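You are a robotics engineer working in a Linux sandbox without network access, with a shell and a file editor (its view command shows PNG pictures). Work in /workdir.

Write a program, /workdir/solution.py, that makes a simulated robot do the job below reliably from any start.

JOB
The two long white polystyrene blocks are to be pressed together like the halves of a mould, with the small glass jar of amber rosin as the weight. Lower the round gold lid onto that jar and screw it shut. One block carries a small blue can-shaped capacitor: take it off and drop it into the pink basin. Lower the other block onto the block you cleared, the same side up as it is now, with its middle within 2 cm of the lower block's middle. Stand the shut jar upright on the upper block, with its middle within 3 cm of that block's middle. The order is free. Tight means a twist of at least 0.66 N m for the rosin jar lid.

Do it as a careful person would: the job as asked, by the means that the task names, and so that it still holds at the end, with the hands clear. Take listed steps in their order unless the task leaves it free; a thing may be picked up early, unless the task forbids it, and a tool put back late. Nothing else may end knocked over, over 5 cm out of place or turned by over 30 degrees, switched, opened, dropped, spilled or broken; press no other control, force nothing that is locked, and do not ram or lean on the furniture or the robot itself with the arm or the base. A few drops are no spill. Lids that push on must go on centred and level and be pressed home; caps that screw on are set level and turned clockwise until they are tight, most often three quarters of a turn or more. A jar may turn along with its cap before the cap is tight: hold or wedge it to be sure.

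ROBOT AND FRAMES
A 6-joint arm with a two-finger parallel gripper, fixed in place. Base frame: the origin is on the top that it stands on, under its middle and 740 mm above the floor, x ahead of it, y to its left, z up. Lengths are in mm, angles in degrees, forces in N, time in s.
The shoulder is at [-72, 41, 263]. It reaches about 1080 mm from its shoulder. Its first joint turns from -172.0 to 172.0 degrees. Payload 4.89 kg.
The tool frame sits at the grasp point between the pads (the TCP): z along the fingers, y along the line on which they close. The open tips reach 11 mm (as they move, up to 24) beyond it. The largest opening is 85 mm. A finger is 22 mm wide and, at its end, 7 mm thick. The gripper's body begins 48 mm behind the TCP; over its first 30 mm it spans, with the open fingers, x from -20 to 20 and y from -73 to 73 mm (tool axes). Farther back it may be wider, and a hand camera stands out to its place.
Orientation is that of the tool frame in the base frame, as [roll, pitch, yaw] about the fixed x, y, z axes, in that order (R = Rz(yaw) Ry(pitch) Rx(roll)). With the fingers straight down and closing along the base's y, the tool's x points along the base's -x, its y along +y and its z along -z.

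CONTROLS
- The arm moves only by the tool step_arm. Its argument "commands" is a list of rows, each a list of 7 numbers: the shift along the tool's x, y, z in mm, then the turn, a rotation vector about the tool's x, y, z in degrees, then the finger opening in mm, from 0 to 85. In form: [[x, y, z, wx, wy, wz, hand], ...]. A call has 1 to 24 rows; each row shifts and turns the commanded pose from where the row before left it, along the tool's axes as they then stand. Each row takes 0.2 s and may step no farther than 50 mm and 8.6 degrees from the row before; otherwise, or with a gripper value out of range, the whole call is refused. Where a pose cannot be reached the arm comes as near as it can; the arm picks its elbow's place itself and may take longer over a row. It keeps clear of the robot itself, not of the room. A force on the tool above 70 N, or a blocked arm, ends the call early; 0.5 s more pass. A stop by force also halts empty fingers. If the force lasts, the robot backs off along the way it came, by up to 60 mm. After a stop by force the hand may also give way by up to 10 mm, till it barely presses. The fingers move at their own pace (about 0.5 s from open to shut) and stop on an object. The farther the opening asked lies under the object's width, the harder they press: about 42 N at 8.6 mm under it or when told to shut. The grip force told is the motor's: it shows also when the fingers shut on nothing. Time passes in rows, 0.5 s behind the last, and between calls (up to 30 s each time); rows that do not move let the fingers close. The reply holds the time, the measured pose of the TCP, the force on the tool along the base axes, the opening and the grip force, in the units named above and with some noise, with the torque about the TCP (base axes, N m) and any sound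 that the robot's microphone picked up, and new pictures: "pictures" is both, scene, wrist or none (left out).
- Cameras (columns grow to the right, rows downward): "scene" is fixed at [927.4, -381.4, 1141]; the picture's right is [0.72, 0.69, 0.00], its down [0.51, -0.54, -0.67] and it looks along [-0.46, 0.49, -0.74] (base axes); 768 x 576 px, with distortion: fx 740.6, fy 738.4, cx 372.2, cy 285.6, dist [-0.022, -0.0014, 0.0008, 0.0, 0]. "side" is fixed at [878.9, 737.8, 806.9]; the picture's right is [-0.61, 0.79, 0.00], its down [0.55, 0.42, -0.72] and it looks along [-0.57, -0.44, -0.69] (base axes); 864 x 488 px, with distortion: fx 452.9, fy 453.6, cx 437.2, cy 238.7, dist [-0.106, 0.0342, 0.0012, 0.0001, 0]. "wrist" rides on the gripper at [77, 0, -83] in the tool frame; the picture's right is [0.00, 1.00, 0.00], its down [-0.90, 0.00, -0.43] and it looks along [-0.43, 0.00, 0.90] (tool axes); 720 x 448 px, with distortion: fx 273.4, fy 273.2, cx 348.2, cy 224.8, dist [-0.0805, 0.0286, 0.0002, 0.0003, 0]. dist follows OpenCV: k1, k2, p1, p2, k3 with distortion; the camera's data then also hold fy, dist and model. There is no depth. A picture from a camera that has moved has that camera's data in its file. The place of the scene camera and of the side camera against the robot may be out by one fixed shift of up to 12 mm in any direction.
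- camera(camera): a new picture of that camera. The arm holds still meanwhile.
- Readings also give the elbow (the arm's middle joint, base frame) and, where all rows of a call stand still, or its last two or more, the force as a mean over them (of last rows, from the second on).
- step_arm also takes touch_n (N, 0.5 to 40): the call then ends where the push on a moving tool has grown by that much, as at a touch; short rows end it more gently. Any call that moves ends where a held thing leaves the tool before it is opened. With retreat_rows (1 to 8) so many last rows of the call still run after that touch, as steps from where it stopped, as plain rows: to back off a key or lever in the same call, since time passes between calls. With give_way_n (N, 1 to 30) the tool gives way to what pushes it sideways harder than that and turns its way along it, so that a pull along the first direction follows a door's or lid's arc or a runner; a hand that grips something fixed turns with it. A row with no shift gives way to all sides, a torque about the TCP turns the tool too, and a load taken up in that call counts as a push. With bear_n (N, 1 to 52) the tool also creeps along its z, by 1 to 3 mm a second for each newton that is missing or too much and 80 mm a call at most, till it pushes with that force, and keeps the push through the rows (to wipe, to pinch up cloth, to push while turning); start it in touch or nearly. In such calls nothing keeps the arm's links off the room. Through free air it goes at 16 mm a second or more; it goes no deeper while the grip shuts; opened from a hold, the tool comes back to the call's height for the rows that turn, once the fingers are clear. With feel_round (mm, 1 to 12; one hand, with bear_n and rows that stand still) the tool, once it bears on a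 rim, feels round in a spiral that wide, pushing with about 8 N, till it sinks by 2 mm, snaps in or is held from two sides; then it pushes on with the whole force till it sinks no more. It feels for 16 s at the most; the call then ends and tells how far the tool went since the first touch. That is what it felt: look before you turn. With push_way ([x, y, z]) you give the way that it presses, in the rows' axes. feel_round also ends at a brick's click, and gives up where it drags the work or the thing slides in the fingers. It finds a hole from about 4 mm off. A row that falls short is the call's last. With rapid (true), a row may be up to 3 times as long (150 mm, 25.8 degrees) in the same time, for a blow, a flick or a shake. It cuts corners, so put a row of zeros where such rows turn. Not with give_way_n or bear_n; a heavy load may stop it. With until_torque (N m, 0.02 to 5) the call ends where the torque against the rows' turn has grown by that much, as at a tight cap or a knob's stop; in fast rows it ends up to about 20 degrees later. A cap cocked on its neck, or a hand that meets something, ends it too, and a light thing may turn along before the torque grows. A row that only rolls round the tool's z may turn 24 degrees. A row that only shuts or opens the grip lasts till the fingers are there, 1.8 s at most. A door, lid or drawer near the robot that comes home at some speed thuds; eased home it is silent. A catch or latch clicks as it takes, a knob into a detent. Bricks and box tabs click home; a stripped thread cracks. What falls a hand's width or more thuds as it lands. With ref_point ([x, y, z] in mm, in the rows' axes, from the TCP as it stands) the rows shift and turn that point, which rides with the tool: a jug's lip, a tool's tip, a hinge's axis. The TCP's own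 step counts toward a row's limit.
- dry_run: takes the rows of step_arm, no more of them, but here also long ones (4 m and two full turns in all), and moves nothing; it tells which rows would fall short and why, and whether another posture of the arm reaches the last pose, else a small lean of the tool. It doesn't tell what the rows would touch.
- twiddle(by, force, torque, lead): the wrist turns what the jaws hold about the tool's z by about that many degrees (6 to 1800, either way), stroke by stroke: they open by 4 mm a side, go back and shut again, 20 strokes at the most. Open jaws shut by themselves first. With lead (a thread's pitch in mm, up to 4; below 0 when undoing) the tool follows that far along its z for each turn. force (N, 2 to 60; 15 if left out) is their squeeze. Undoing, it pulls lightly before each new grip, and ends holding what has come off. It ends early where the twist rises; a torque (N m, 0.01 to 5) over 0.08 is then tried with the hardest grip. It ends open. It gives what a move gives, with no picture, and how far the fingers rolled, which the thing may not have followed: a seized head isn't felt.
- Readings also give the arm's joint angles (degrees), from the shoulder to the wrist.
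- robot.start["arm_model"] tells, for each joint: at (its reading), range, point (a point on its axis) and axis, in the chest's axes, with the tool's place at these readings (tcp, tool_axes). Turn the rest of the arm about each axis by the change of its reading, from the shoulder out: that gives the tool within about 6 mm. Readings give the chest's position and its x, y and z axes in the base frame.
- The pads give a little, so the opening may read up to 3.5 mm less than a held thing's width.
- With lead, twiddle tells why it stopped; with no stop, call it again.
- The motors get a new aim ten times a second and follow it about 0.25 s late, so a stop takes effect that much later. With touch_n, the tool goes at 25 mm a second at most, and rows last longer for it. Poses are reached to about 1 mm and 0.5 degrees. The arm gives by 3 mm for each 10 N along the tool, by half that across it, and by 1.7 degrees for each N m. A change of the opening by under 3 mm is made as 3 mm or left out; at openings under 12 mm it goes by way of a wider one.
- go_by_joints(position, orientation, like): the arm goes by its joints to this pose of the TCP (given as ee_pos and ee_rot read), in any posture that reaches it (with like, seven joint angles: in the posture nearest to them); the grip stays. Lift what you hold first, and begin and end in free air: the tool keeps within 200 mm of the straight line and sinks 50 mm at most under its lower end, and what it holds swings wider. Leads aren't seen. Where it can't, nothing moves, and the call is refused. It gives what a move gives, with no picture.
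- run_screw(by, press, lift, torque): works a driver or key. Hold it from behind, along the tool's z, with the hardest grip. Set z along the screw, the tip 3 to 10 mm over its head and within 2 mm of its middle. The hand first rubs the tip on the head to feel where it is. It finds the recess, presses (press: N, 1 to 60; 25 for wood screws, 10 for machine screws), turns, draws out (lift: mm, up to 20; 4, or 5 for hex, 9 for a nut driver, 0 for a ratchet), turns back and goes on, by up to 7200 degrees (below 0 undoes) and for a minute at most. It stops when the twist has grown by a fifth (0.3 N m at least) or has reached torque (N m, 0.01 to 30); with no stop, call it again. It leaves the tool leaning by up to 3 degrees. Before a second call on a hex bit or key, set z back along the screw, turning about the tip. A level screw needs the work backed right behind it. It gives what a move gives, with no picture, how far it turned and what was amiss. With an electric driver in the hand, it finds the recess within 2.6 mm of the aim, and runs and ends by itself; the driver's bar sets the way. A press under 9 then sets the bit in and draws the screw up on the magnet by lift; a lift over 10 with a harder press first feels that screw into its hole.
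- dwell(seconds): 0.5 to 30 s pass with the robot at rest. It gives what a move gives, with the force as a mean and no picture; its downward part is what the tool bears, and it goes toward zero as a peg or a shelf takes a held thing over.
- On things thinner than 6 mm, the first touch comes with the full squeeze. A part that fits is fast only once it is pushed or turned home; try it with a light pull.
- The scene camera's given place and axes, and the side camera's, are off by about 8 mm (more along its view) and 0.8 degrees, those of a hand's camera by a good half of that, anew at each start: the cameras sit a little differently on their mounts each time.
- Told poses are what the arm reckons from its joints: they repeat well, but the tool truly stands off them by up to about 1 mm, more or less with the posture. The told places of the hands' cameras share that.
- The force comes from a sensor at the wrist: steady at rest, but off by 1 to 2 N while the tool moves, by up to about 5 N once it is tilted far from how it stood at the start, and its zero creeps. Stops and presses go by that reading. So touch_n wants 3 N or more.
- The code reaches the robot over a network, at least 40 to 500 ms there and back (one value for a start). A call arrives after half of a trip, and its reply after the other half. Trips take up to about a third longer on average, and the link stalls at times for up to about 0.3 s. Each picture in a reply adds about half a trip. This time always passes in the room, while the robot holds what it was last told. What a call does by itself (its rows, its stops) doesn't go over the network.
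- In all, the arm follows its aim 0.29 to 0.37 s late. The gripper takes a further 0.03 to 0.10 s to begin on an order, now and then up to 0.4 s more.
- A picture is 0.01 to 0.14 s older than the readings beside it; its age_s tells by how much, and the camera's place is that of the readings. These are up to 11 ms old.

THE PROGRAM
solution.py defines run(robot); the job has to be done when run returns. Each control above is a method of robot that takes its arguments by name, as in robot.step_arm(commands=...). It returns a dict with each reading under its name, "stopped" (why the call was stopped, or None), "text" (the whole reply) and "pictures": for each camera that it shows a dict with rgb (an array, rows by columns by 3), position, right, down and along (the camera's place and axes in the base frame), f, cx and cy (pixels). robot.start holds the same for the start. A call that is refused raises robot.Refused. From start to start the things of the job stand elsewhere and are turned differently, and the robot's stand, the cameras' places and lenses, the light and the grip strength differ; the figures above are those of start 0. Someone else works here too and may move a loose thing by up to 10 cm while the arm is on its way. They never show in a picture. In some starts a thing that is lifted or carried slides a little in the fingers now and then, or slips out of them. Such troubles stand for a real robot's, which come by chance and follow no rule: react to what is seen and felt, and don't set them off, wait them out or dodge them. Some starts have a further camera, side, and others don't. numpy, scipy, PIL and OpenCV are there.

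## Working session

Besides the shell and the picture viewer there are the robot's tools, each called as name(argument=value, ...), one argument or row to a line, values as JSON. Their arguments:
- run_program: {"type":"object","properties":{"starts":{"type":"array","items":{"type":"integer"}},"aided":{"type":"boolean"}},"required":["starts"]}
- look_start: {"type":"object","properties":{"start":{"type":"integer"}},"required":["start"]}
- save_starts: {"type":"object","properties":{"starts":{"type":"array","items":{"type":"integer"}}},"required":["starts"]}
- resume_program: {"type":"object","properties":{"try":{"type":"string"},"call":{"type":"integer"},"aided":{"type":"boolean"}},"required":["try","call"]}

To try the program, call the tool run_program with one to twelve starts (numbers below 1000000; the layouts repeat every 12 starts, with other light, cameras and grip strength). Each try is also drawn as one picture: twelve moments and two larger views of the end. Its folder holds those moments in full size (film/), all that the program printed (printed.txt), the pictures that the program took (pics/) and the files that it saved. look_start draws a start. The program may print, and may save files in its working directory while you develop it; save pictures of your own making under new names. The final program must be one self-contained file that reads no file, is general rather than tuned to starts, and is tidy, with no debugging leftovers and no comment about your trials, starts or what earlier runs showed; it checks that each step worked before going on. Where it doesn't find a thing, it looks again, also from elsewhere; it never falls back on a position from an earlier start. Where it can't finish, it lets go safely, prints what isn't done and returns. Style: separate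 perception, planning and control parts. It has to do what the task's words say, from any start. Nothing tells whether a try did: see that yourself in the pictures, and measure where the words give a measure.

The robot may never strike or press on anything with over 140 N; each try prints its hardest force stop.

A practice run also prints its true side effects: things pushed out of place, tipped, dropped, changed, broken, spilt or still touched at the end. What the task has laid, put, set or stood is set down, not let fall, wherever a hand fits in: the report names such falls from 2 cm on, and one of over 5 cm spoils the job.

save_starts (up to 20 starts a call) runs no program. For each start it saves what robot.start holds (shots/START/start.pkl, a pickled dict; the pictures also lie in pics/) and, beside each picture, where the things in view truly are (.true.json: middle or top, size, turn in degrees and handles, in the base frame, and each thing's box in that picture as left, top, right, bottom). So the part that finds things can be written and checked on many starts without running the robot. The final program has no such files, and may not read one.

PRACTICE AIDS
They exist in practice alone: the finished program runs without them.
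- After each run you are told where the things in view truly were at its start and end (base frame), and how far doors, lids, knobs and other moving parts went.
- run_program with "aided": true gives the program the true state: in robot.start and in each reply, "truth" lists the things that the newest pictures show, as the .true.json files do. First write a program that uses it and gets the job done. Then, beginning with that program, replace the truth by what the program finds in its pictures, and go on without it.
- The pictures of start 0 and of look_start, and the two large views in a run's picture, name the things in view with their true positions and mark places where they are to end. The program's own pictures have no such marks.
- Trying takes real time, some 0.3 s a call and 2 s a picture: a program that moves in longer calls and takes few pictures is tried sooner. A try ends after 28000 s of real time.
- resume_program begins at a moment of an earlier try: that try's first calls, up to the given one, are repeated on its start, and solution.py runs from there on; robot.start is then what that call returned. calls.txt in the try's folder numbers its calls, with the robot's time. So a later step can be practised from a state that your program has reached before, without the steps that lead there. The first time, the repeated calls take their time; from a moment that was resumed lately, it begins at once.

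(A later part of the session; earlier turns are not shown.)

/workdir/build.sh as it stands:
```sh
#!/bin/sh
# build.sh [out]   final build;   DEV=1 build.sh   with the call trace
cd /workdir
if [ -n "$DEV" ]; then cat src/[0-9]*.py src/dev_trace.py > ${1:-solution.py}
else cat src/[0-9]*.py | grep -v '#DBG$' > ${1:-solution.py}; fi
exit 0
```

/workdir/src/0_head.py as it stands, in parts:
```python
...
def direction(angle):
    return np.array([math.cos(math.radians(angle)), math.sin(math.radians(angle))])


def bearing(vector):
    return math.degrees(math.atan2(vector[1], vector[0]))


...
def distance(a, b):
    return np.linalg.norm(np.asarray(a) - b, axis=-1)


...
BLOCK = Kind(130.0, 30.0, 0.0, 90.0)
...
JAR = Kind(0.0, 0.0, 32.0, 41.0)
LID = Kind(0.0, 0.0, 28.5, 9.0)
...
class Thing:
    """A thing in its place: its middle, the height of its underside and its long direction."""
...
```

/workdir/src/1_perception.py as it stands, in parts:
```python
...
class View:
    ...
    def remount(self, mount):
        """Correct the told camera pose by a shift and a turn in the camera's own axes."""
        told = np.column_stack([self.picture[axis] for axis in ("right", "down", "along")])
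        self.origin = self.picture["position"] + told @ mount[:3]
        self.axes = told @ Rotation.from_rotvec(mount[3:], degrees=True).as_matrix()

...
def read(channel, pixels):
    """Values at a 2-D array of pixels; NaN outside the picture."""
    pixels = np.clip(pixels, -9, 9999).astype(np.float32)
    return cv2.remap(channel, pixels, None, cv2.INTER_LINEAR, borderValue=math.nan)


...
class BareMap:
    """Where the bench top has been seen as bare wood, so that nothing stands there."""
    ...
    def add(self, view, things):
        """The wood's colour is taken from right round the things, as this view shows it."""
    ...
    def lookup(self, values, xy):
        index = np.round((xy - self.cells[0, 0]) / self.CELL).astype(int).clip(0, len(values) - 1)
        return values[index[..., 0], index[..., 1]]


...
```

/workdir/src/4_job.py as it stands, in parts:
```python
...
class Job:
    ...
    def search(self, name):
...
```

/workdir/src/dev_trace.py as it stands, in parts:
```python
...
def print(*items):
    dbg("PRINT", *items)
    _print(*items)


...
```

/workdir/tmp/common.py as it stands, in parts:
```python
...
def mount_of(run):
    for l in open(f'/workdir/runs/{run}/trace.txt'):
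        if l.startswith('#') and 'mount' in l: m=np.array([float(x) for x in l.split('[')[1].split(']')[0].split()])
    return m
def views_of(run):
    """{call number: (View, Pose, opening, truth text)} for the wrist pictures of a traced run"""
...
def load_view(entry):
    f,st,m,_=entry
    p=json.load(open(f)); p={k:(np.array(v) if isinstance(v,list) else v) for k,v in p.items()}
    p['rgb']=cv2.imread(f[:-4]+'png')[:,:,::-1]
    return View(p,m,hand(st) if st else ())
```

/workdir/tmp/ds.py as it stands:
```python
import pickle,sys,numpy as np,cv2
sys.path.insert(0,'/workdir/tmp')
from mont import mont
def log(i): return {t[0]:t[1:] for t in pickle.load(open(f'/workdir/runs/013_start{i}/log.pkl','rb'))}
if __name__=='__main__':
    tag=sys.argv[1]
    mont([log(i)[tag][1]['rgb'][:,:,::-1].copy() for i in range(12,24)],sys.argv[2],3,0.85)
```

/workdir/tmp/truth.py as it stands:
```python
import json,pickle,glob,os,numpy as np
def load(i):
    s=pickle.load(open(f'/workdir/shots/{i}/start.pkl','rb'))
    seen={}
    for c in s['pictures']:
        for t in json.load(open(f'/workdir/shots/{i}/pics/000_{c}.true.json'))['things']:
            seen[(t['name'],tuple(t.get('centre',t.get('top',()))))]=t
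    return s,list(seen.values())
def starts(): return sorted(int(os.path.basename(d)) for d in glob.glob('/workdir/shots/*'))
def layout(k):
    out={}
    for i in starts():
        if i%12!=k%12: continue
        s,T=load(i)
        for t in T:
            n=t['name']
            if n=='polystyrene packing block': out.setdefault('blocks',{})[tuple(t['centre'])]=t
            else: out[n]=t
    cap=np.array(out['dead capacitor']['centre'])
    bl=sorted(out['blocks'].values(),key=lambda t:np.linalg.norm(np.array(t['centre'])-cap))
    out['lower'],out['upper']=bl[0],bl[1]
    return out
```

run_program(
  starts=[200,201,202,203,204,205,206,207,208,209,210,211],
)

```text
start 200: the program ran to its end; ended at 258 s after 130 calls; force stops 0; side effects: none; picture: runs/046_start200/film.png
truly, at the start (base frame, mm): rosin jar middle [564.0, 404.0, 21.0], turned -124.0 degrees; dead capacitor middle [368.0, 368.0, 108.0], turned -135.0 degrees; scrap basin middle [392.0, -24.0, 52.0], turned -135.0 degrees; polystyrene packing block middle [269.0, 301.0, 45.0], turned -135.0 degrees; polystyrene packing block middle [368.0, 368.0, 45.0], turned -135.0 degrees; memory stick middle [483.0, 250.0, 35.0], turned -135.0 degrees; usb hub middle [463.0, 230.0, 9.0], turned -135.0 degrees; black wire offcut middle [491.0, -11.0, 63.0]; touch screen middle [642.0, 160.0, 25.0], turned -139.0 degrees; hub cable middle [497.0, 49.0, 7.0]; screen cable middle [550.0, 38.0, 7.0]; touch screen cable middle [559.0, 23.0, 11.0]; old heat sink middle [378.0, 12.0, 13.0], turned -150.0 degrees; scrap circuit board middle [424.0, -24.0, 9.0], turned -110.0 degrees; touch screen usb plug middle [636.0, -65.0, 34.0], turned -147.0 degrees; sound jack plug middle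 [605.0, -96.0, 40.0], turned -147.0 degrees
truly, at the end (base frame, mm): rosin jar middle [368.0, 368.0, 200.0], turned 174.0 degrees; dead capacitor middle [360.0, -42.0, 22.0], turned 106.0 degrees; scrap basin middle [392.0, -24.0, 52.0], turned -135.0 degrees; polystyrene packing block middle [368.0, 367.0, 135.0], turned -136.0 degrees; polystyrene packing block middle [368.0, 368.0, 45.0], turned -135.0 degrees; rosin jar lid middle [368.0, 368.0, 219.0], turned 167.0 degrees; memory stick middle [483.0, 250.0, 35.0], turned -135.0 degrees; usb hub middle [463.0, 230.0, 9.0], turned -135.0 degrees
truly, parts that move: enter key slides from 0 (shut) to 1 (open) mm: -0 at the start, -0 to -0 on the way, -0 at the end; up arrow key slides from 0 (shut) to 1 (open) mm: -0 at the start, -0 to -0 on the way, -0 at the end; forward arrow key slides from 0 (shut) to 1 (open) mm: -0 at the start, -0 to -0 on the way, -0 at the end; del key slides from 0 (shut) to 1 (open) mm: -0 at the start, -0 to -0 on the way, -0 at the end; back arrow key slides from 0 (shut) to 1 (open) mm: -0 at the start, -0 to -0 on the way, -0 at the end; slash key slides from 0 (shut) to 1 (open) mm: -0 at the start, -0 to -0 on the way, -0 at the end; quote key slides from 0 (shut) to 1 (open) mm: -0 at the start, -0 to -0 on the way, -0 at the end; dot key slides from 0 (shut) to 1 (open) mm: -0 at the start, -0 to -0 on the way, -0 at the end
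The job is done.

start 201: the program ran to its end; ended at 203 s after 107 calls; force stops 0; side effects: none; picture: runs/046_start201/film.png
truly, at the start (base frame, mm): rosin jar middle [813.0, 58.0, 21.0], turned 81.0 degrees; dead capacitor middle [570.0, 0.0, 108.0], turned 180.0 degrees; scrap basin middle [310.0, -295.0, 52.0], turned 180.0 degrees; polystyrene packing block middle [424.0, 7.0, 45.0], turned -180.0 degrees; polystyrene packing block middle [570.0, 0.0, 45.0], turned -180.0 degrees; black wire offcut middle [389.0, -355.0, 63.0]; sound jack plug middle [410.0, -496.0, 40.0], turned 168.0 degrees; keyboard receiver plug middle [431.0, -502.0, 36.0], turned 168.0 degrees; touch screen usb plug middle [454.0, -496.0, 34.0], turned 168.0 degrees; hub usb plug middle [433.0, -491.0, 28.0], turned 168.0 degrees; touch screen cable middle [462.0, -379.0, 11.0]; hub cable middle [436.0, -316.0, 7.0]; screen cable middle [466.0, -362.0, 7.0]; scrap circuit board middle [332.0, -317.0, 9.0], turned -155.0 degrees; screen plug middle [485.0, -502.0, 30.0], turned 168.0 degrees; gooseneck lamp middle [230.0, -490.0, 99.0], turned 180.0 degrees
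truly, at the end (base frame, mm): rosin jar middle [569.0, 2.0, 200.0], turned -28.0 degrees; dead capacitor middle [277.0, -284.0, 22.0], turned 62.0 degrees; scrap basin middle [310.0, -295.0, 52.0], turned 180.0 degrees; polystyrene packing block middle [570.0, 1.0, 135.0], turned 180.0 degrees; polystyrene packing block middle [570.0, 0.0, 45.0], turned -180.0 degrees; rosin jar lid middle [569.0, 2.0, 219.0], turned 111.0 degrees; memory stick middle [568.0, -165.0, 35.0], turned 180.0 degrees; usb hub middle [540.0, -165.0, 9.0], turned 180.0 degrees
truly, parts that move: up arrow key slides from 0 (shut) to 1 (open) mm: -0 at the start, -0 to -0 on the way, -0 at the end; slash key slides from 0 (shut) to 1 (open) mm: -0 at the start, -0 to -0 on the way, -0 at the end; close bracket key slides from 0 (shut) to 1 (open) mm: -0 at the start, -0 to -0 on the way, -0 at the end; enter key slides from 0 (shut) to 1 (open) mm: -0 at the start, -0 to -0 on the way, -0 at the end; equals key slides from 0 (shut) to 1 (open) mm: -0 at the start, -0 to -0 on the way, -0 at the end; forward arrow key slides from 0 (shut) to 1 (open) mm: -0 at the start, -0 to -0 on the way, -0 at the end; lamp switch slides from 0 (shut) to 12 (open) mm: 12 at the start, 12 to 12 on the way, 12 at the end; quote key slides from 0 (shut) to 1 (open) mm: -0 at the start, -0 to -0 on the way, -0 at the end
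The job is done.

start 202: the program ran to its end; ended at 257 s after 145 calls; force stops 0; side effects: none; picture: runs/046_start202/film.png
truly, at the start (base frame, mm): rosin jar middle [113.0, 644.0, 21.0], turned 175.0 degrees; dead capacitor middle [0.0, 520.0, 108.0], turned -90.0 degrees; scrap basin middle [295.0, 260.0, 52.0], turned -90.0 degrees; polystyrene packing block middle [2.0, 435.0, 45.0], turned -90.0 degrees; polystyrene packing block middle [0.0, 520.0, 45.0], turned -90.0 degrees
truly, at the end (base frame, mm): rosin jar middle [1.0, 519.0, 200.0], turned 26.0 degrees; dead capacitor middle [285.0, 227.0, 22.0], turned 151.0 degrees; scrap basin middle [295.0, 260.0, 52.0], turned -90.0 degrees; polystyrene packing block middle [0.0, 520.0, 135.0], turned -91.0 degrees; polystyrene packing block middle [0.0, 520.0, 45.0], turned -90.0 degrees; rosin jar lid middle [1.0, 519.0, 219.0], turned 126.0 degrees; memory stick middle [165.0, 518.0, 35.0], turned -90.0 degrees; usb hub middle [165.0, 490.0, 9.0], turned -90.0 degrees
truly, parts that move: enter key slides from 0 (shut) to 1 (open) mm: -0 at the start, -0 to -0 on the way, -0 at the end; mute key slides from 0 (shut) to 1 (open) mm: -0 at the start, -0 to -0 on the way, -0 at the end; copy key slides from 0 (shut) to 1 (open) mm: -0 at the start, -0 to -0 on the way, -0 at the end; space key slides from 0 (shut) to 1 (open) mm: -0 at the start, -0 to -0 on the way, -0 at the end; del key slides from 0 (shut) to 1 (open) mm: -0 at the start, -0 to -0 on the way, -0 at the end; up arrow key slides from 0 (shut) to 1 (open) mm: -0 at the start, -0 to -0 on the way, -0 at the end; slash key slides from 0 (shut) to 1 (open) mm: -0 at the start, -0 to -0 on the way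, -0 at the end; close bracket key slides from 0 (shut) to 1 (open) mm: -0 at the start, -0 to -0 on the way, -0 at the end
The job is done.

start 203: the program ran to its end; ended at 236 s after 132 calls; force stops 0; side effects: none; picture: runs/046_start203/film.png
truly, at the start (base frame, mm): rosin jar middle [791.0, -95.0, 21.0], turned -179.0 degrees; dead capacitor middle [670.0, 0.0, 108.0], turned 180.0 degrees; scrap basin middle [410.0, -295.0, 52.0], turned 180.0 degrees; polystyrene packing block middle [466.0, 27.0, 45.0], turned -180.0 degrees; polystyrene packing block middle [670.0, 0.0, 45.0], turned -180.0 degrees; black wire offcut middle [489.0, -355.0, 63.0]; sound jack plug middle [510.0, -496.0, 40.0], turned 168.0 degrees; scrap circuit board middle [432.0, -317.0, 9.0], turned -155.0 degrees; old heat sink middle [425.0, -259.0, 13.0], turned 165.0 degrees; keyboard receiver plug middle [531.0, -502.0, 36.0], turned 168.0 degrees; gooseneck lamp middle [330.0, -490.0, 99.0], turned 180.0 degrees; hub cable middle [536.0, -316.0, 7.0]; touch screen cable middle [562.0, -379.0, 11.0]; hub usb plug middle [533.0, -491.0, 28.0], turned 168.0 degrees; touch screen usb plug middle [554.0, -496.0, 34.0], turned 168.0 degrees; screen cable middle [566.0, -362.0, 7.0]
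truly, at the end (base frame, mm): rosin jar middle [670.0, -1.0, 200.0], turned 21.0 degrees; dead capacitor middle [378.0, -285.0, 22.0], turned 57.0 degrees; scrap basin middle [410.0, -295.0, 52.0], turned 180.0 degrees; polystyrene packing block middle [671.0, 0.0, 135.0], turned -180.0 degrees; polystyrene packing block middle [670.0, 0.0, 45.0], turned -180.0 degrees; rosin jar lid middle [670.0, -1.0, 219.0], turned 19.0 degrees; memory stick middle [668.0, -165.0, 35.0], turned 180.0 degrees; usb hub middle [640.0, -165.0, 9.0], turned 180.0 degrees
truly, parts that move: up arrow key slides from 0 (shut) to 1 (open) mm: -0 at the start, -0 to -0 on the way, -0 at the end; slash key slides from 0 (shut) to 1 (open) mm: -0 at the start, -0 to -0 on the way, -0 at the end; close bracket key slides from 0 (shut) to 1 (open) mm: -0 at the start, -0 to -0 on the way, -0 at the end; enter key slides from 0 (shut) to 1 (open) mm: -0 at the start, -0 to -0 on the way, -0 at the end; equals key slides from 0 (shut) to 1 (open) mm: -0 at the start, -0 to -0 on the way, -0 at the end; lamp switch slides from 0 (shut) to 12 (open) mm: 12 at the start, 12 to 12 on the way, 12 at the end; forward arrow key slides from 0 (shut) to 1 (open) mm: -0 at the start, -0 to -0 on the way, -0 at the end; quote key slides from 0 (shut) to 1 (open) mm: -0 at the start, -0 to -0 on the way, -0 at the end
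The job is done.

start 204: the program ran to its end; ended at 232 s after 127 calls; force stops 0; side effects: none; picture: runs/046_start204/film.png
truly, at the start (base frame, mm): rosin jar middle [448.0, 497.0, 21.0], turned -136.0 degrees; dead capacitor middle [403.0, 403.0, 108.0], turned -135.0 degrees; scrap basin middle [428.0, 11.0, 52.0], turned -135.0 degrees; polystyrene packing block middle [242.0, 265.0, 45.0], turned -135.0 degrees; polystyrene packing block middle [403.0, 403.0, 45.0], turned -135.0 degrees; black wire offcut middle [526.0, 24.0, 63.0]; gooseneck lamp middle [509.0, -184.0, 99.0], turned -135.0 degrees; scrap circuit board middle [459.0, 11.0, 9.0], turned -110.0 degrees; old heat sink middle [413.0, 47.0, 13.0], turned -150.0 degrees; lamp switch middle [424.0, -205.0, 33.0], slid to 12.0 (shut 0.0, open 12.0); sound jack plug middle [641.0, -60.0, 40.0], turned -147.0 degrees; screen power plug middle [633.0, -69.0, 28.0], turned -147.0 degrees; hub cable middle [532.0, 85.0, 7.0]; keyboard receiver plug middle [659.0, -50.0, 36.0], turned -147.0 degrees; touch screen cable middle [594.0, 59.0, 11.0]; hub usb plug middle [653.0, -41.0, 28.0], turned -147.0 degrees
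truly, at the end (base frame, mm): rosin jar middle [403.0, 406.0, 200.0], turned -176.0 degrees; dead capacitor middle [395.0, -4.0, 22.0], turned 104.0 degrees; scrap basin middle [428.0, 11.0, 52.0], turned -135.0 degrees; polystyrene packing block middle [403.0, 404.0, 135.0], turned -136.0 degrees; polystyrene packing block middle [403.0, 403.0, 45.0], turned -135.0 degrees; rosin jar lid middle [403.0, 406.0, 219.0], turned -168.0 degrees; memory stick middle [518.0, 285.0, 35.0], turned -135.0 degrees; usb hub middle [498.0, 265.0, 9.0], turned -135.0 degrees
truly, parts that move: lamp switch slides from 0 (shut) to 12 (open) mm: 12 at the start, 12 to 12 on the way, 12 at the end; up arrow key slides from 0 (shut) to 1 (open) mm: -0 at the start, -0 to -0 on the way, -0 at the end; slash key slides from 0 (shut) to 1 (open) mm: -0 at the start, -0 to -0 on the way, -0 at the end; enter key slides from 0 (shut) to 1 (open) mm: -0 at the start, -0 to -0 on the way, -0 at the end; close bracket key slides from 0 (shut) to 1 (open) mm: -0 at the start, -0 to -0 on the way, -0 at the end; equals key slides from 0 (shut) to 1 (open) mm: -0 at the start, -0 to -0 on the way, -0 at the end; forward arrow key slides from 0 (shut) to 1 (open) mm: -0 at the start, -0 to -0 on the way, -0 at the end; mute key slides from 0 (shut) to 1 (open) mm: -0 at the start, -0 to -0 on the way, -0 at the end
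shut_jar: the fingers did not get round the jar
The job is done.

start 205: the program ran to its end; ended at 321 s after 165 calls; force stops 0; side effects: none; picture: runs/046_start205/film.png
truly, at the start (base frame, mm): rosin jar middle [197.0, 737.0, 21.0], turned 1.0 degrees; dead capacitor middle [0.0, 670.0, 108.0], turned -90.0 degrees; scrap basin middle [295.0, 410.0, 52.0], turned -90.0 degrees; polystyrene packing block middle [0.0, 410.0, 45.0], turned -90.0 degrees; polystyrene packing block middle [0.0, 670.0, 45.0], turned -90.0 degrees; black wire offcut middle [355.0, 489.0, 63.0]; old heat sink middle [259.0, 425.0, 13.0], turned -105.0 degrees; scrap circuit board middle [317.0, 432.0, 9.0], turned -65.0 degrees; hub cable middle [316.0, 536.0, 7.0]; gooseneck lamp middle [490.0, 330.0, 99.0], turned -90.0 degrees; sponge middle [165.0, 240.0, 16.0]; screen cable middle [362.0, 566.0, 7.0]; touch screen cable middle [379.0, 562.0, 11.0]; lamp switch middle [445.0, 255.0, 33.0], slid to 12.0 (shut 0.0, open 12.0); sound jack plug middle [496.0, 510.0, 40.0], turned -102.0 degrees; screen power plug middle [496.0, 498.0, 28.0], turned -102.0 degrees
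truly, at the end (base frame, mm): rosin jar middle [0.0, 672.0, 200.0], turned 123.0 degrees; dead capacitor middle [283.0, 377.0, 22.0], turned 139.0 degrees; scrap basin middle [295.0, 410.0, 52.0], turned -90.0 degrees; polystyrene packing block middle [0.0, 670.0, 135.0], turned -90.0 degrees; polystyrene packing block middle [0.0, 670.0, 45.0], turned -90.0 degrees; rosin jar lid middle [0.0, 672.0, 219.0], turned 21.0 degrees; memory stick middle [165.0, 668.0, 35.0], turned -90.0 degrees; usb hub middle [165.0, 640.0, 9.0], turned -90.0 degrees
truly, parts that move: lamp switch slides from 0 (shut) to 12 (open) mm: 12 at the start, 12 to 12 on the way, 12 at the end; up arrow key slides from 0 (shut) to 1 (open) mm: -0 at the start, -0 to -0 on the way, -0 at the end; slash key slides from 0 (shut) to 1 (open) mm: -0 at the start, -0 to -0 on the way, -0 at the end; close bracket key slides from 0 (shut) to 1 (open) mm: -0 at the start, -0 to -0 on the way, -0 at the end; enter key slides from 0 (shut) to 1 (open) mm: -0 at the start, -0 to -0 on the way, -0 at the end; equals key slides from 0 (shut) to 1 (open) mm: -0 at the start, -0 to -0 on the way, -0 at the end; forward arrow key slides from 0 (shut) to 1 (open) mm: -0 at the start, -0 to -0 on the way, -0 at the end; quote key slides from 0 (shut) to 1 (open) mm: -0 at the start, -0 to -0 on the way, -0 at the end
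The job is done.

start 206: the program ran to its end; ended at 262 s after 143 calls; force stops 0; side effects: none; picture: runs/046_start206/film.png
truly, at the start (base frame, mm): rosin jar middle [960.0, 105.0, 21.0], turned -90.0 degrees; dead capacitor middle [770.0, 0.0, 108.0], turned 180.0 degrees; scrap basin middle [510.0, -295.0, 52.0], turned 180.0 degrees; polystyrene packing block middle [419.0, 35.0, 45.0], turned 180.0 degrees; polystyrene packing block middle [770.0, 0.0, 45.0], turned 180.0 degrees
truly, at the end (base frame, mm): rosin jar middle [771.0, 0.0, 200.0], turned -152.0 degrees; dead capacitor middle [477.0, -284.0, 22.0], turned 62.0 degrees; scrap basin middle [510.0, -295.0, 52.0], turned 180.0 degrees; polystyrene packing block middle [771.0, -1.0, 135.0], turned 179.0 degrees; polystyrene packing block middle [770.0, 0.0, 45.0], turned 180.0 degrees; rosin jar lid middle [771.0, 0.0, 219.0], turned -146.0 degrees; memory stick middle [768.0, -165.0, 35.0], turned 180.0 degrees; usb hub middle [740.0, -165.0, 9.0], turned 180.0 degrees
truly, parts that move: enter key slides from 0 (shut) to 1 (open) mm: -0 at the start, -0 to -0 on the way, -0 at the end; up arrow key slides from 0 (shut) to 1 (open) mm: -0 at the start, -0 to -0 on the way, -0 at the end; slash key slides from 0 (shut) to 1 (open) mm: -0 at the start, -0 to -0 on the way, -0 at the end; close bracket key slides from 0 (shut) to 1 (open) mm: -0 at the start, -0 to -0 on the way, -0 at the end; equals key slides from 0 (shut) to 1 (open) mm: -0 at the start, -0 to -0 on the way, -0 at the end; lamp switch slides from 0 (shut) to 12 (open) mm: 12 at the start, 12 to 12 on the way, 12 at the end; forward arrow key slides from 0 (shut) to 1 (open) mm: -0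 at the start, -0 to -0 on the way, -0 at the end; quote key slides from 0 (shut) to 1 (open) mm: -0 at the start, -0 to -0 on the way, -0 at the end
The job is done.

start 207: the program ran to its end; ended at 195 s after 113 calls; force stops 0; side effects: none; picture: runs/046_start207/film.png
truly, at the start (base frame, mm): rosin jar middle [421.0, 481.0, 21.0], turned -50.0 degrees; dead capacitor middle [368.0, 368.0, 108.0], turned -135.0 degrees; scrap basin middle [392.0, -24.0, 52.0], turned -135.0 degrees; polystyrene packing block middle [263.0, 287.0, 45.0], turned -135.0 degrees; polystyrene packing block middle [368.0, 368.0, 45.0], turned -135.0 degrees; memory stick middle [483.0, 250.0, 35.0], turned -135.0 degrees; rosin jar lid middle [580.0, 509.0, 5.0], turned -135.0 degrees; usb hub middle [463.0, 230.0, 9.0], turned -135.0 degrees
truly, at the end (base frame, mm): rosin jar middle [367.0, 369.0, 200.0], turned -158.0 degrees; dead capacitor middle [360.0, -40.0, 22.0], turned 103.0 degrees; scrap basin middle [392.0, -24.0, 52.0], turned -135.0 degrees; polystyrene packing block middle [367.0, 370.0, 135.0], turned -135.0 degrees; polystyrene packing block middle [368.0, 368.0, 45.0], turned -135.0 degrees; rosin jar lid middle [367.0, 369.0, 219.0], turned 130.0 degrees; memory stick middle [483.0, 250.0, 35.0], turned -135.0 degrees; usb hub middle [463.0, 230.0, 9.0], turned -135.0 degrees
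truly, parts that move: up arrow key slides from 0 (shut) to 1 (open) mm: -0 at the start, -0 to -0 on the way, -0 at the end; slash key slides from 0 (shut) to 1 (open) mm: -0 at the start, -0 to -0 on the way, -0 at the end; close bracket key slides from 0 (shut) to 1 (open) mm: -0 at the start, -0 to -0 on the way, -0 at the end; enter key slides from 0 (shut) to 1 (open) mm: -0 at the start, -0 to -0 on the way, -0 at the end; equals key slides from 0 (shut) to 1 (open) mm: -0 at the start, -0 to -0 on the way, -0 at the end; forward arrow key slides from 0 (shut) to 1 (open) mm: -0 at the start, -0 to -0 on the way, -0 at the end; lamp switch slides from 0 (shut) to 12 (open) mm: 12 at the start, 12 to 12 on the way, 12 at the end; quote key slides from 0 (shut) to 1 (open) mm: -0 at the start, -0 to -0 on the way, -0 at the end
weigh_down: a move was cut short (stopped in row 6: the held thing left the tool; the commanded pose is now the measured one)
The job is done.

start 208: the program ran to its end; ended at 245 s after 118 calls; force stops 0; side effects: none; picture: runs/046_start208/film.png
truly, at the start (base frame, mm): rosin jar middle [469.0, 533.0, 21.0], turned -53.0 degrees; dead capacitor middle [368.0, 368.0, 108.0], turned -135.0 degrees; scrap basin middle [392.0, -24.0, 52.0], turned -135.0 degrees; polystyrene packing block middle [276.0, 286.0, 45.0], turned -135.0 degrees; polystyrene packing block middle [368.0, 368.0, 45.0], turned -135.0 degrees; memory stick middle [483.0, 250.0, 35.0], turned -135.0 degrees; usb hub middle [463.0, 230.0, 9.0], turned -135.0 degrees
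truly, at the end (base frame, mm): rosin jar middle [367.0, 369.0, 200.0], turned 129.0 degrees; dead capacitor middle [359.0, -40.0, 22.0], turned 104.0 degrees; scrap basin middle [392.0, -24.0, 52.0], turned -135.0 degrees; polystyrene packing block middle [367.0, 367.0, 135.0], turned -136.0 degrees; polystyrene packing block middle [368.0, 368.0, 45.0], turned -135.0 degrees; rosin jar lid middle [367.0, 369.0, 219.0], turned 60.0 degrees; memory stick middle [483.0, 250.0, 35.0], turned -135.0 degrees; usb hub middle [463.0, 230.0, 9.0], turned -135.0 degrees
truly, parts that move: up arrow key slides from 0 (shut) to 1 (open) mm: -0 at the start, -0 to -0 on the way, -0 at the end; slash key slides from 0 (shut) to 1 (open) mm: -0 at the start, -0 to -0 on the way, -0 at the end; close bracket key slides from 0 (shut) to 1 (open) mm: -0 at the start, -0 to -0 on the way, -0 at the end; enter key slides from 0 (shut) to 1 (open) mm: -0 at the start, -0 to -0 on the way, -0 at the end; equals key slides from 0 (shut) to 1 (open) mm: -0 at the start, -0 to -0 on the way, -0 at the end; lamp switch slides from 0 (shut) to 12 (open) mm: 12 at the start, 12 to 12 on the way, 12 at the end; forward arrow key slides from 0 (shut) to 1 (open) mm: -0 at the start, -0 to -0 on the way, -0 at the end; quote key slides from 0 (shut) to 1 (open) mm: -0 at the start, -0 to -0 on the way, -0 at the end
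The job is done.

start 209: the program ran to its end; ended at 196 s after 104 calls; force stops 0; side effects: none; picture: runs/046_start209/film.png
truly, at the start (base frame, mm): rosin jar middle [786.0, 93.0, 21.0], turned 1.0 degrees; dead capacitor middle [670.0, 0.0, 108.0], turned 180.0 degrees; scrap basin middle [410.0, -295.0, 52.0], turned 180.0 degrees; polystyrene packing block middle [460.0, 4.0, 45.0], turned -180.0 degrees; polystyrene packing block middle [670.0, 0.0, 45.0], turned -180.0 degrees; black wire offcut middle [489.0, -355.0, 63.0]; old heat sink middle [425.0, -259.0, 13.0], turned 165.0 degrees; hub cable middle [536.0, -316.0, 7.0]; scrap circuit board middle [432.0, -317.0, 9.0], turned -155.0 degrees; screen cable middle [566.0, -362.0, 7.0]; touch screen cable middle [562.0, -379.0, 11.0]; memory stick middle [668.0, -165.0, 35.0], turned 180.0 degrees; usb hub middle [640.0, -165.0, 9.0], turned 180.0 degrees; sound jack plug middle [510.0, -496.0, 40.0], turned 168.0 degrees; keyboard receiver plug middle [531.0, -502.0, 36.0], turned 168.0 degrees; screen power plug middle [499.0, -496.0, 28.0], turned 168.0 degrees
truly, at the end (base frame, mm): rosin jar middle [674.0, 1.0, 200.0], turned 123.0 degrees; dead capacitor middle [379.0, -285.0, 22.0], turned 61.0 degrees; scrap basin middle [410.0, -295.0, 52.0], turned 180.0 degrees; polystyrene packing block middle [671.0, 1.0, 135.0], turned 180.0 degrees; polystyrene packing block middle [670.0, 0.0, 45.0], turned 180.0 degrees; rosin jar lid middle [674.0, 1.0, 219.0], turned -50.0 degrees; memory stick middle [668.0, -165.0, 35.0], turned 180.0 degrees; usb hub middle [640.0, -165.0, 9.0], turned 180.0 degrees
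truly, parts that move: enter key slides from 0 (shut) to 1 (open) mm: -0 at the start, -0 to -0 on the way, -0 at the end; up arrow key slides from 0 (shut) to 1 (open) mm: -0 at the start, -0 to -0 on the way, -0 at the end; slash key slides from 0 (shut) to 1 (open) mm: -0 at the start, -0 to -0 on the way, -0 at the end; close bracket key slides from 0 (shut) to 1 (open) mm: -0 at the start, -0 to -0 on the way, -0 at the end; equals key slides from 0 (shut) to 1 (open) mm: -0 at the start, -0 to -0 on the way, -0 at the end; lamp switch slides from 0 (shut) to 12 (open) mm: 12 at the start, 12 to 12 on the way, 12 at the end; forward arrow key slides from 0 (shut) to 1 (open) mm: -0 at the start, -0 to -0 on the way, -0 at the end; quote key slides from 0 (shut) to 1 (open) mm: -0 at the start, -0 to -0 on the way, -0 at the end
The job is done.

start 210: the program ran to its end; ended at 230 s after 118 calls; force stops 0; side effects: none; picture: runs/046_start210/film.png
truly, at the start (base frame, mm): rosin jar middle [459.0, 583.0, 21.0], turned -142.0 degrees; dead capacitor middle [403.0, 403.0, 108.0], turned -135.0 degrees; scrap basin middle [428.0, 11.0, 52.0], turned -135.0 degrees; polystyrene packing block middle [271.0, 255.0, 45.0], turned -135.0 degrees; polystyrene packing block middle [403.0, 403.0, 45.0], turned -135.0 degrees; memory stick middle [518.0, 285.0, 35.0], turned -135.0 degrees; usb hub middle [499.0, 265.0, 9.0], turned -135.0 degrees; touch screen middle [677.0, 195.0, 25.0], turned -139.0 degrees; black wire offcut middle [526.0, 24.0, 63.0]; hub cable middle [532.0, 85.0, 7.0]; screen cable middle [585.0, 74.0, 7.0]; touch screen cable middle [594.0, 59.0, 11.0]; old heat sink middle [413.0, 47.0, 13.0], turned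 -150.0 degrees; key strip wire middle [766.0, 127.0, 3.0]; scrap circuit board middle [459.0, 11.0, 9.0], turned -110.0 degrees; reversing camera lead middle [783.0, 382.0, 4.0]
truly, at the end (base frame, mm): rosin jar middle [402.0, 404.0, 200.0], turned 120.0 degrees; dead capacitor middle [395.0, -5.0, 22.0], turned 106.0 degrees; scrap basin middle [428.0, 11.0, 52.0], turned -135.0 degrees; polystyrene packing block middle [402.0, 403.0, 135.0], turned -135.0 degrees; polystyrene packing block middle [403.0, 403.0, 45.0], turned -135.0 degrees; rosin jar lid middle [402.0, 404.0, 219.0], turned 142.0 degrees; memory stick middle [518.0, 285.0, 35.0], turned -135.0 degrees; usb hub middle [499.0, 265.0, 9.0], turned -135.0 degrees
truly, parts that move: up arrow key slides from 0 (shut) to 1 (open) mm: -0 at the start, -0 to -0 on the way, -0 at the end; slash key slides from 0 (shut) to 1 (open) mm: -0 at the start, -0 to -0 on the way, -0 at the end; close bracket key slides from 0 (shut) to 1 (open) mm: -0 at the start, -0 to -0 on the way, -0 at the end; equals key slides from 0 (shut) to 1 (open) mm: -0 at the start, -0 to -0 on the way, -0 at the end; enter key slides from 0 (shut) to 1 (open) mm: -0 at the start, -0 to -0 on the way, -0 at the end; forward arrow key slides from 0 (shut) to 1 (open) mm: -0 at the start, -0 to -0 on the way, -0 at the end; quote key slides from 0 (shut) to 1 (open) mm: -0 at the start, -0 to -0 on the way, -0 at the end; open bracket key slides from 0 (shut) to 1 (open) mm: -0 at the start, -0 to -0 on the way, -0 at the end
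The job is done.

start 211: the program ran to its end; ended at 225 s after 125 calls; force stops 0; side effects: none; picture: runs/046_start211/film.png
truly, at the start (base frame, mm): rosin jar middle [590.0, -715.0, 21.0], turned 136.0 degrees; dead capacitor middle [544.0, -544.0, 108.0], turned 135.0 degrees; scrap basin middle [152.0, -569.0, 52.0], turned 135.0 degrees; polystyrene packing block middle [301.0, -234.0, 45.0], turned 135.0 degrees; polystyrene packing block middle [544.0, -544.0, 45.0], turned 135.0 degrees; memory stick middle [426.0, -660.0, 35.0], turned 135.0 degrees; usb hub middle [407.0, -640.0, 9.0], turned 135.0 degrees; old heat sink middle [188.0, -554.0, 13.0], turned 120.0 degrees; black wire offcut middle [165.0, -668.0, 63.0]
truly, at the end (base frame, mm): rosin jar middle [544.0, -547.0, 200.0], turned 123.0 degrees; dead capacitor middle [138.0, -538.0, 22.0], turned 17.0 degrees; scrap basin middle [152.0, -569.0, 52.0], turned 135.0 degrees; polystyrene packing block middle [545.0, -546.0, 135.0], turned 134.0 degrees; polystyrene packing block middle [545.0, -545.0, 45.0], turned 135.0 degrees; rosin jar lid middle [544.0, -547.0, 219.0], turned 63.0 degrees; memory stick middle [426.0, -660.0, 35.0], turned 135.0 degrees; usb hub middle [407.0, -640.0, 9.0], turned 135.0 degrees
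truly, parts that move: up arrow key slides from 0 (shut) to 1 (open) mm: -0 at the start, -0 to -0 on the way, -0 at the end; slash key slides from 0 (shut) to 1 (open) mm: -0 at the start, -0 to -0 on the way, -0 at the end; close bracket key slides from 0 (shut) to 1 (open) mm: -0 at the start, -0 to -0 on the way, -0 at the end; enter key slides from 0 (shut) to 1 (open) mm: -0 at the start, -0 to -0 on the way, -0 at the end; equals key slides from 0 (shut) to 1 (open) mm: -0 at the start, -0 to -0 on the way, -0 at the end; lamp switch slides from 0 (shut) to 12 (open) mm: 12 at the start, 12 to 12 on the way, 12 at the end; forward arrow key slides from 0 (shut) to 1 (open) mm: -0 at the start, -0 to -0 on the way, -0 at the end; quote key slides from 0 (shut) to 1 (open) mm: -0 at the start, -0 to -0 on the way, -0 at the end
The job is done.
```

```bash
cd /workdir; cp solution.py tmp/good_046.py; grep -n "" runs/046_start204/calls.txt | sed -n 40,56p | cut -c1-200
```

```text
40:40 68.7 s step_arm
41:41 68.8 s camera
42:42 70.1 s step_arm
43:43 75.6 s step_arm
44:44 76.5 s step_arm
45:45 78.1 s step_arm
46:46 79.6 s step_arm
47:47 80.9 s step_arm
48:48 81.0 s camera
49:49 86.1 s step_arm
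50:50 86.2 s camera
51:51 92.5 s step_arm
52:52 92.6 s camera
53:53 93.7 s step_arm
54:54 96.2 s step_arm
55:55 98.1 s step_arm
56:56 103.1 s step_arm
```

View /workdir/runs/046_start204/film.png

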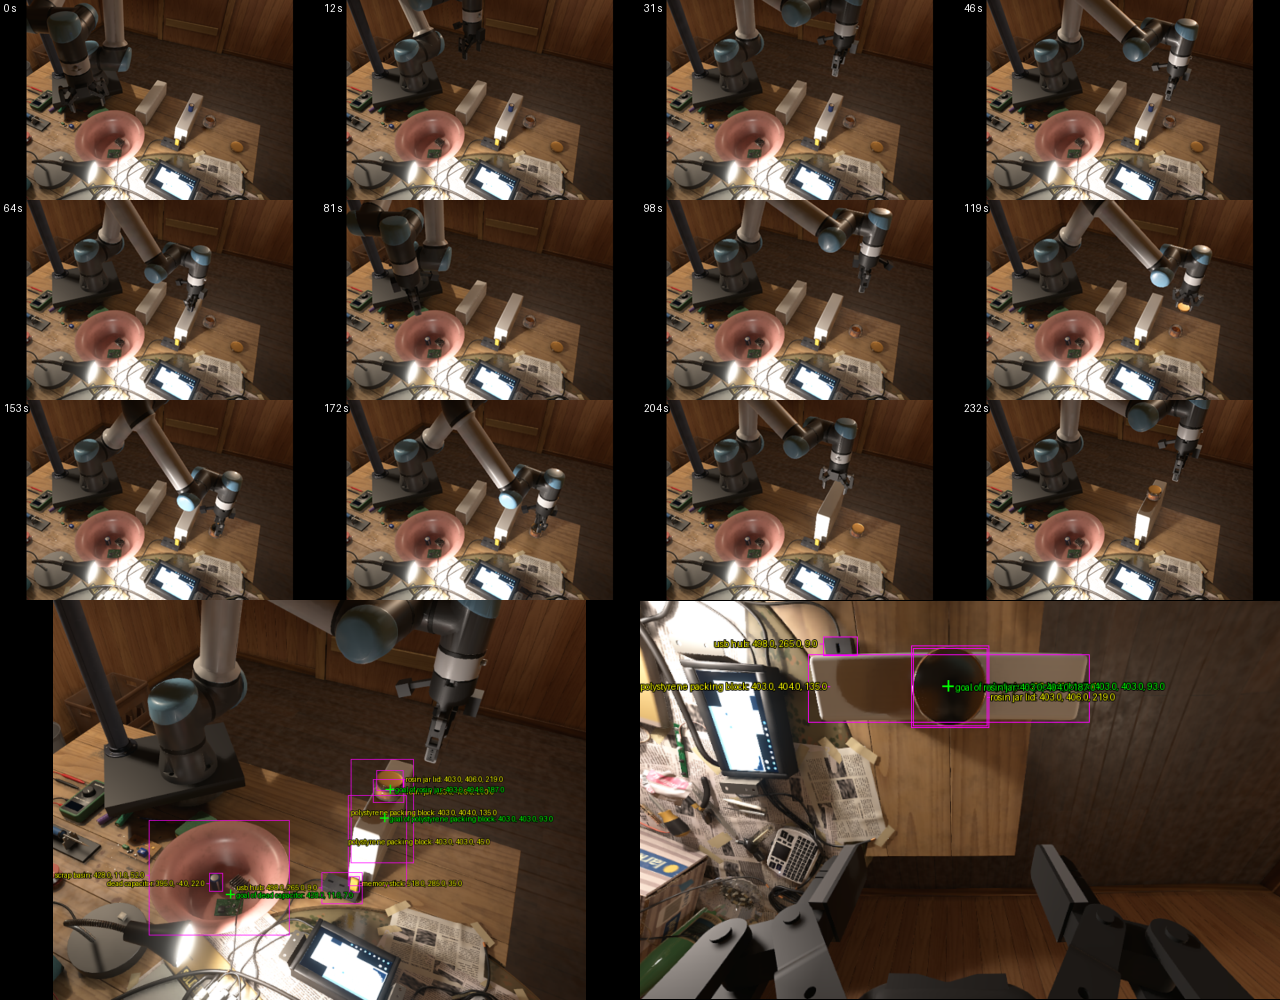

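```bash
cd /workdir/tmp; cat > mkbare.py <<'E'
from common import *
# union of bare maps in the bench frame
U=BareMap(np.zeros(2)); votes=np.zeros(U.bare.shape); n=0
for run in sorted(glob.glob('/workdir/runs/041_*')):
    run=run.split('/')[-1]
    V=views_of(run); L=open(f'/workdir/runs/{run}/trace.txt').read().split('\n')
    tag={int(l.split()[0]):l for l in L if ': wrist' in l}
    k0=[k for k in V if 'survey>view' in tag[k]][-6:]+[k for k in V if 'look_into' in tag[k] or 'make_room' in tag[k]][:3]
    T=';'.join(V[k][3] for k in k0[:6]); th={}
    for c,y in re.findall(r'polystyre (\[.*?\]) y(\S+)',T): th[c]=Thing(BLOCK,np.array(eval(c)[:2]),0,float(y)+90)
    for c in re.findall(r'rosin jar (\[.*?\])',T): th[c]=Thing(JAR if eval(c)[2]>10 else LID,np.array(eval(c)[:2]))
    low=np.array(eval(re.search(r'dead capa (\[.*?\])',T)[1])[:2]); B=BareMap(low); m=mount_of(run)
    for k in k0:
        v=load_view(V[k]); v.remount(m); B.add(v,list(th.values()))
    a=bearing(low); Rm=np.array([direction(a),direction(a+90)])
    votes+=B.lookup(B.bare,low+U.cells@Rm); n+=1
    print(run[-3:],round(distance(low,0)),round(a),[(t.kind.height,np.round((t.xy-low)@Rm.T).tolist()) for t in th.values() if distance(t.xy,low)>5][:4])
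np.save('bare.npy',votes/n)
cv2.imwrite('m.png',cv2.resize((255*votes/n).astype(np.uint8).T[::-1],None,fx=2,fy=2,interpolation=0))
E
python mkbare.py
```

```text
127 769 -45 [(90.0, [-391.0, 47.0]), (41.0, [153.0, -88.0]), (9.0, [251.0, -50.0])]
135 520 45 [(90.0, [-132.0, 17.0]), (41.0, [117.0, 42.0]), (9.0, [250.0, -50.0])]
137 670 0 [(90.0, [-210.0, 4.0]), (41.0, [116.0, 93.0]), (9.0, [250.0, -50.0])]
142 520 90 [(90.0, [-85.0, -2.0]), (41.0, [124.0, -113.0]), (9.0, [250.0, -50.0])]
143 670 0 [(90.0, [-204.0, 27.0]), (41.0, [121.0, -95.0]), (9.0, [250.0, -50.0])]
144 570 45 [(90.0, [-212.0, 16.0]), (41.0, [98.0, 35.0]), (9.0, [250.0, -50.0])]
145 670 90 [(90.0, [-260.0, -0.0]), (41.0, [67.0, -197.0]), (9.0, [250.0, -50.0])]
146 770 0 [(90.0, [-351.0, 35.0]), (41.0, [190.0, 105.0]), (9.0, [250.0, -50.0])]
147 520 45 [(90.0, [-132.0, 17.0]), (41.0, [117.0, 42.0]), (9.0, [250.0, -50.0])]
148 520 45 [(90.0, [-123.0, 7.0]), (41.0, [188.0, 45.0]), (9.0, [250.0, -50.0])]
149 670 0 [(90.0, [-210.0, 4.0]), (41.0, [116.0, 93.0]), (9.0, [250.0, -50.0])]
150 570 45 [(90.0, [-198.0, -11.0]), (41.0, [167.0, 88.0]), (9.0, [250.0, -49.0])]
```

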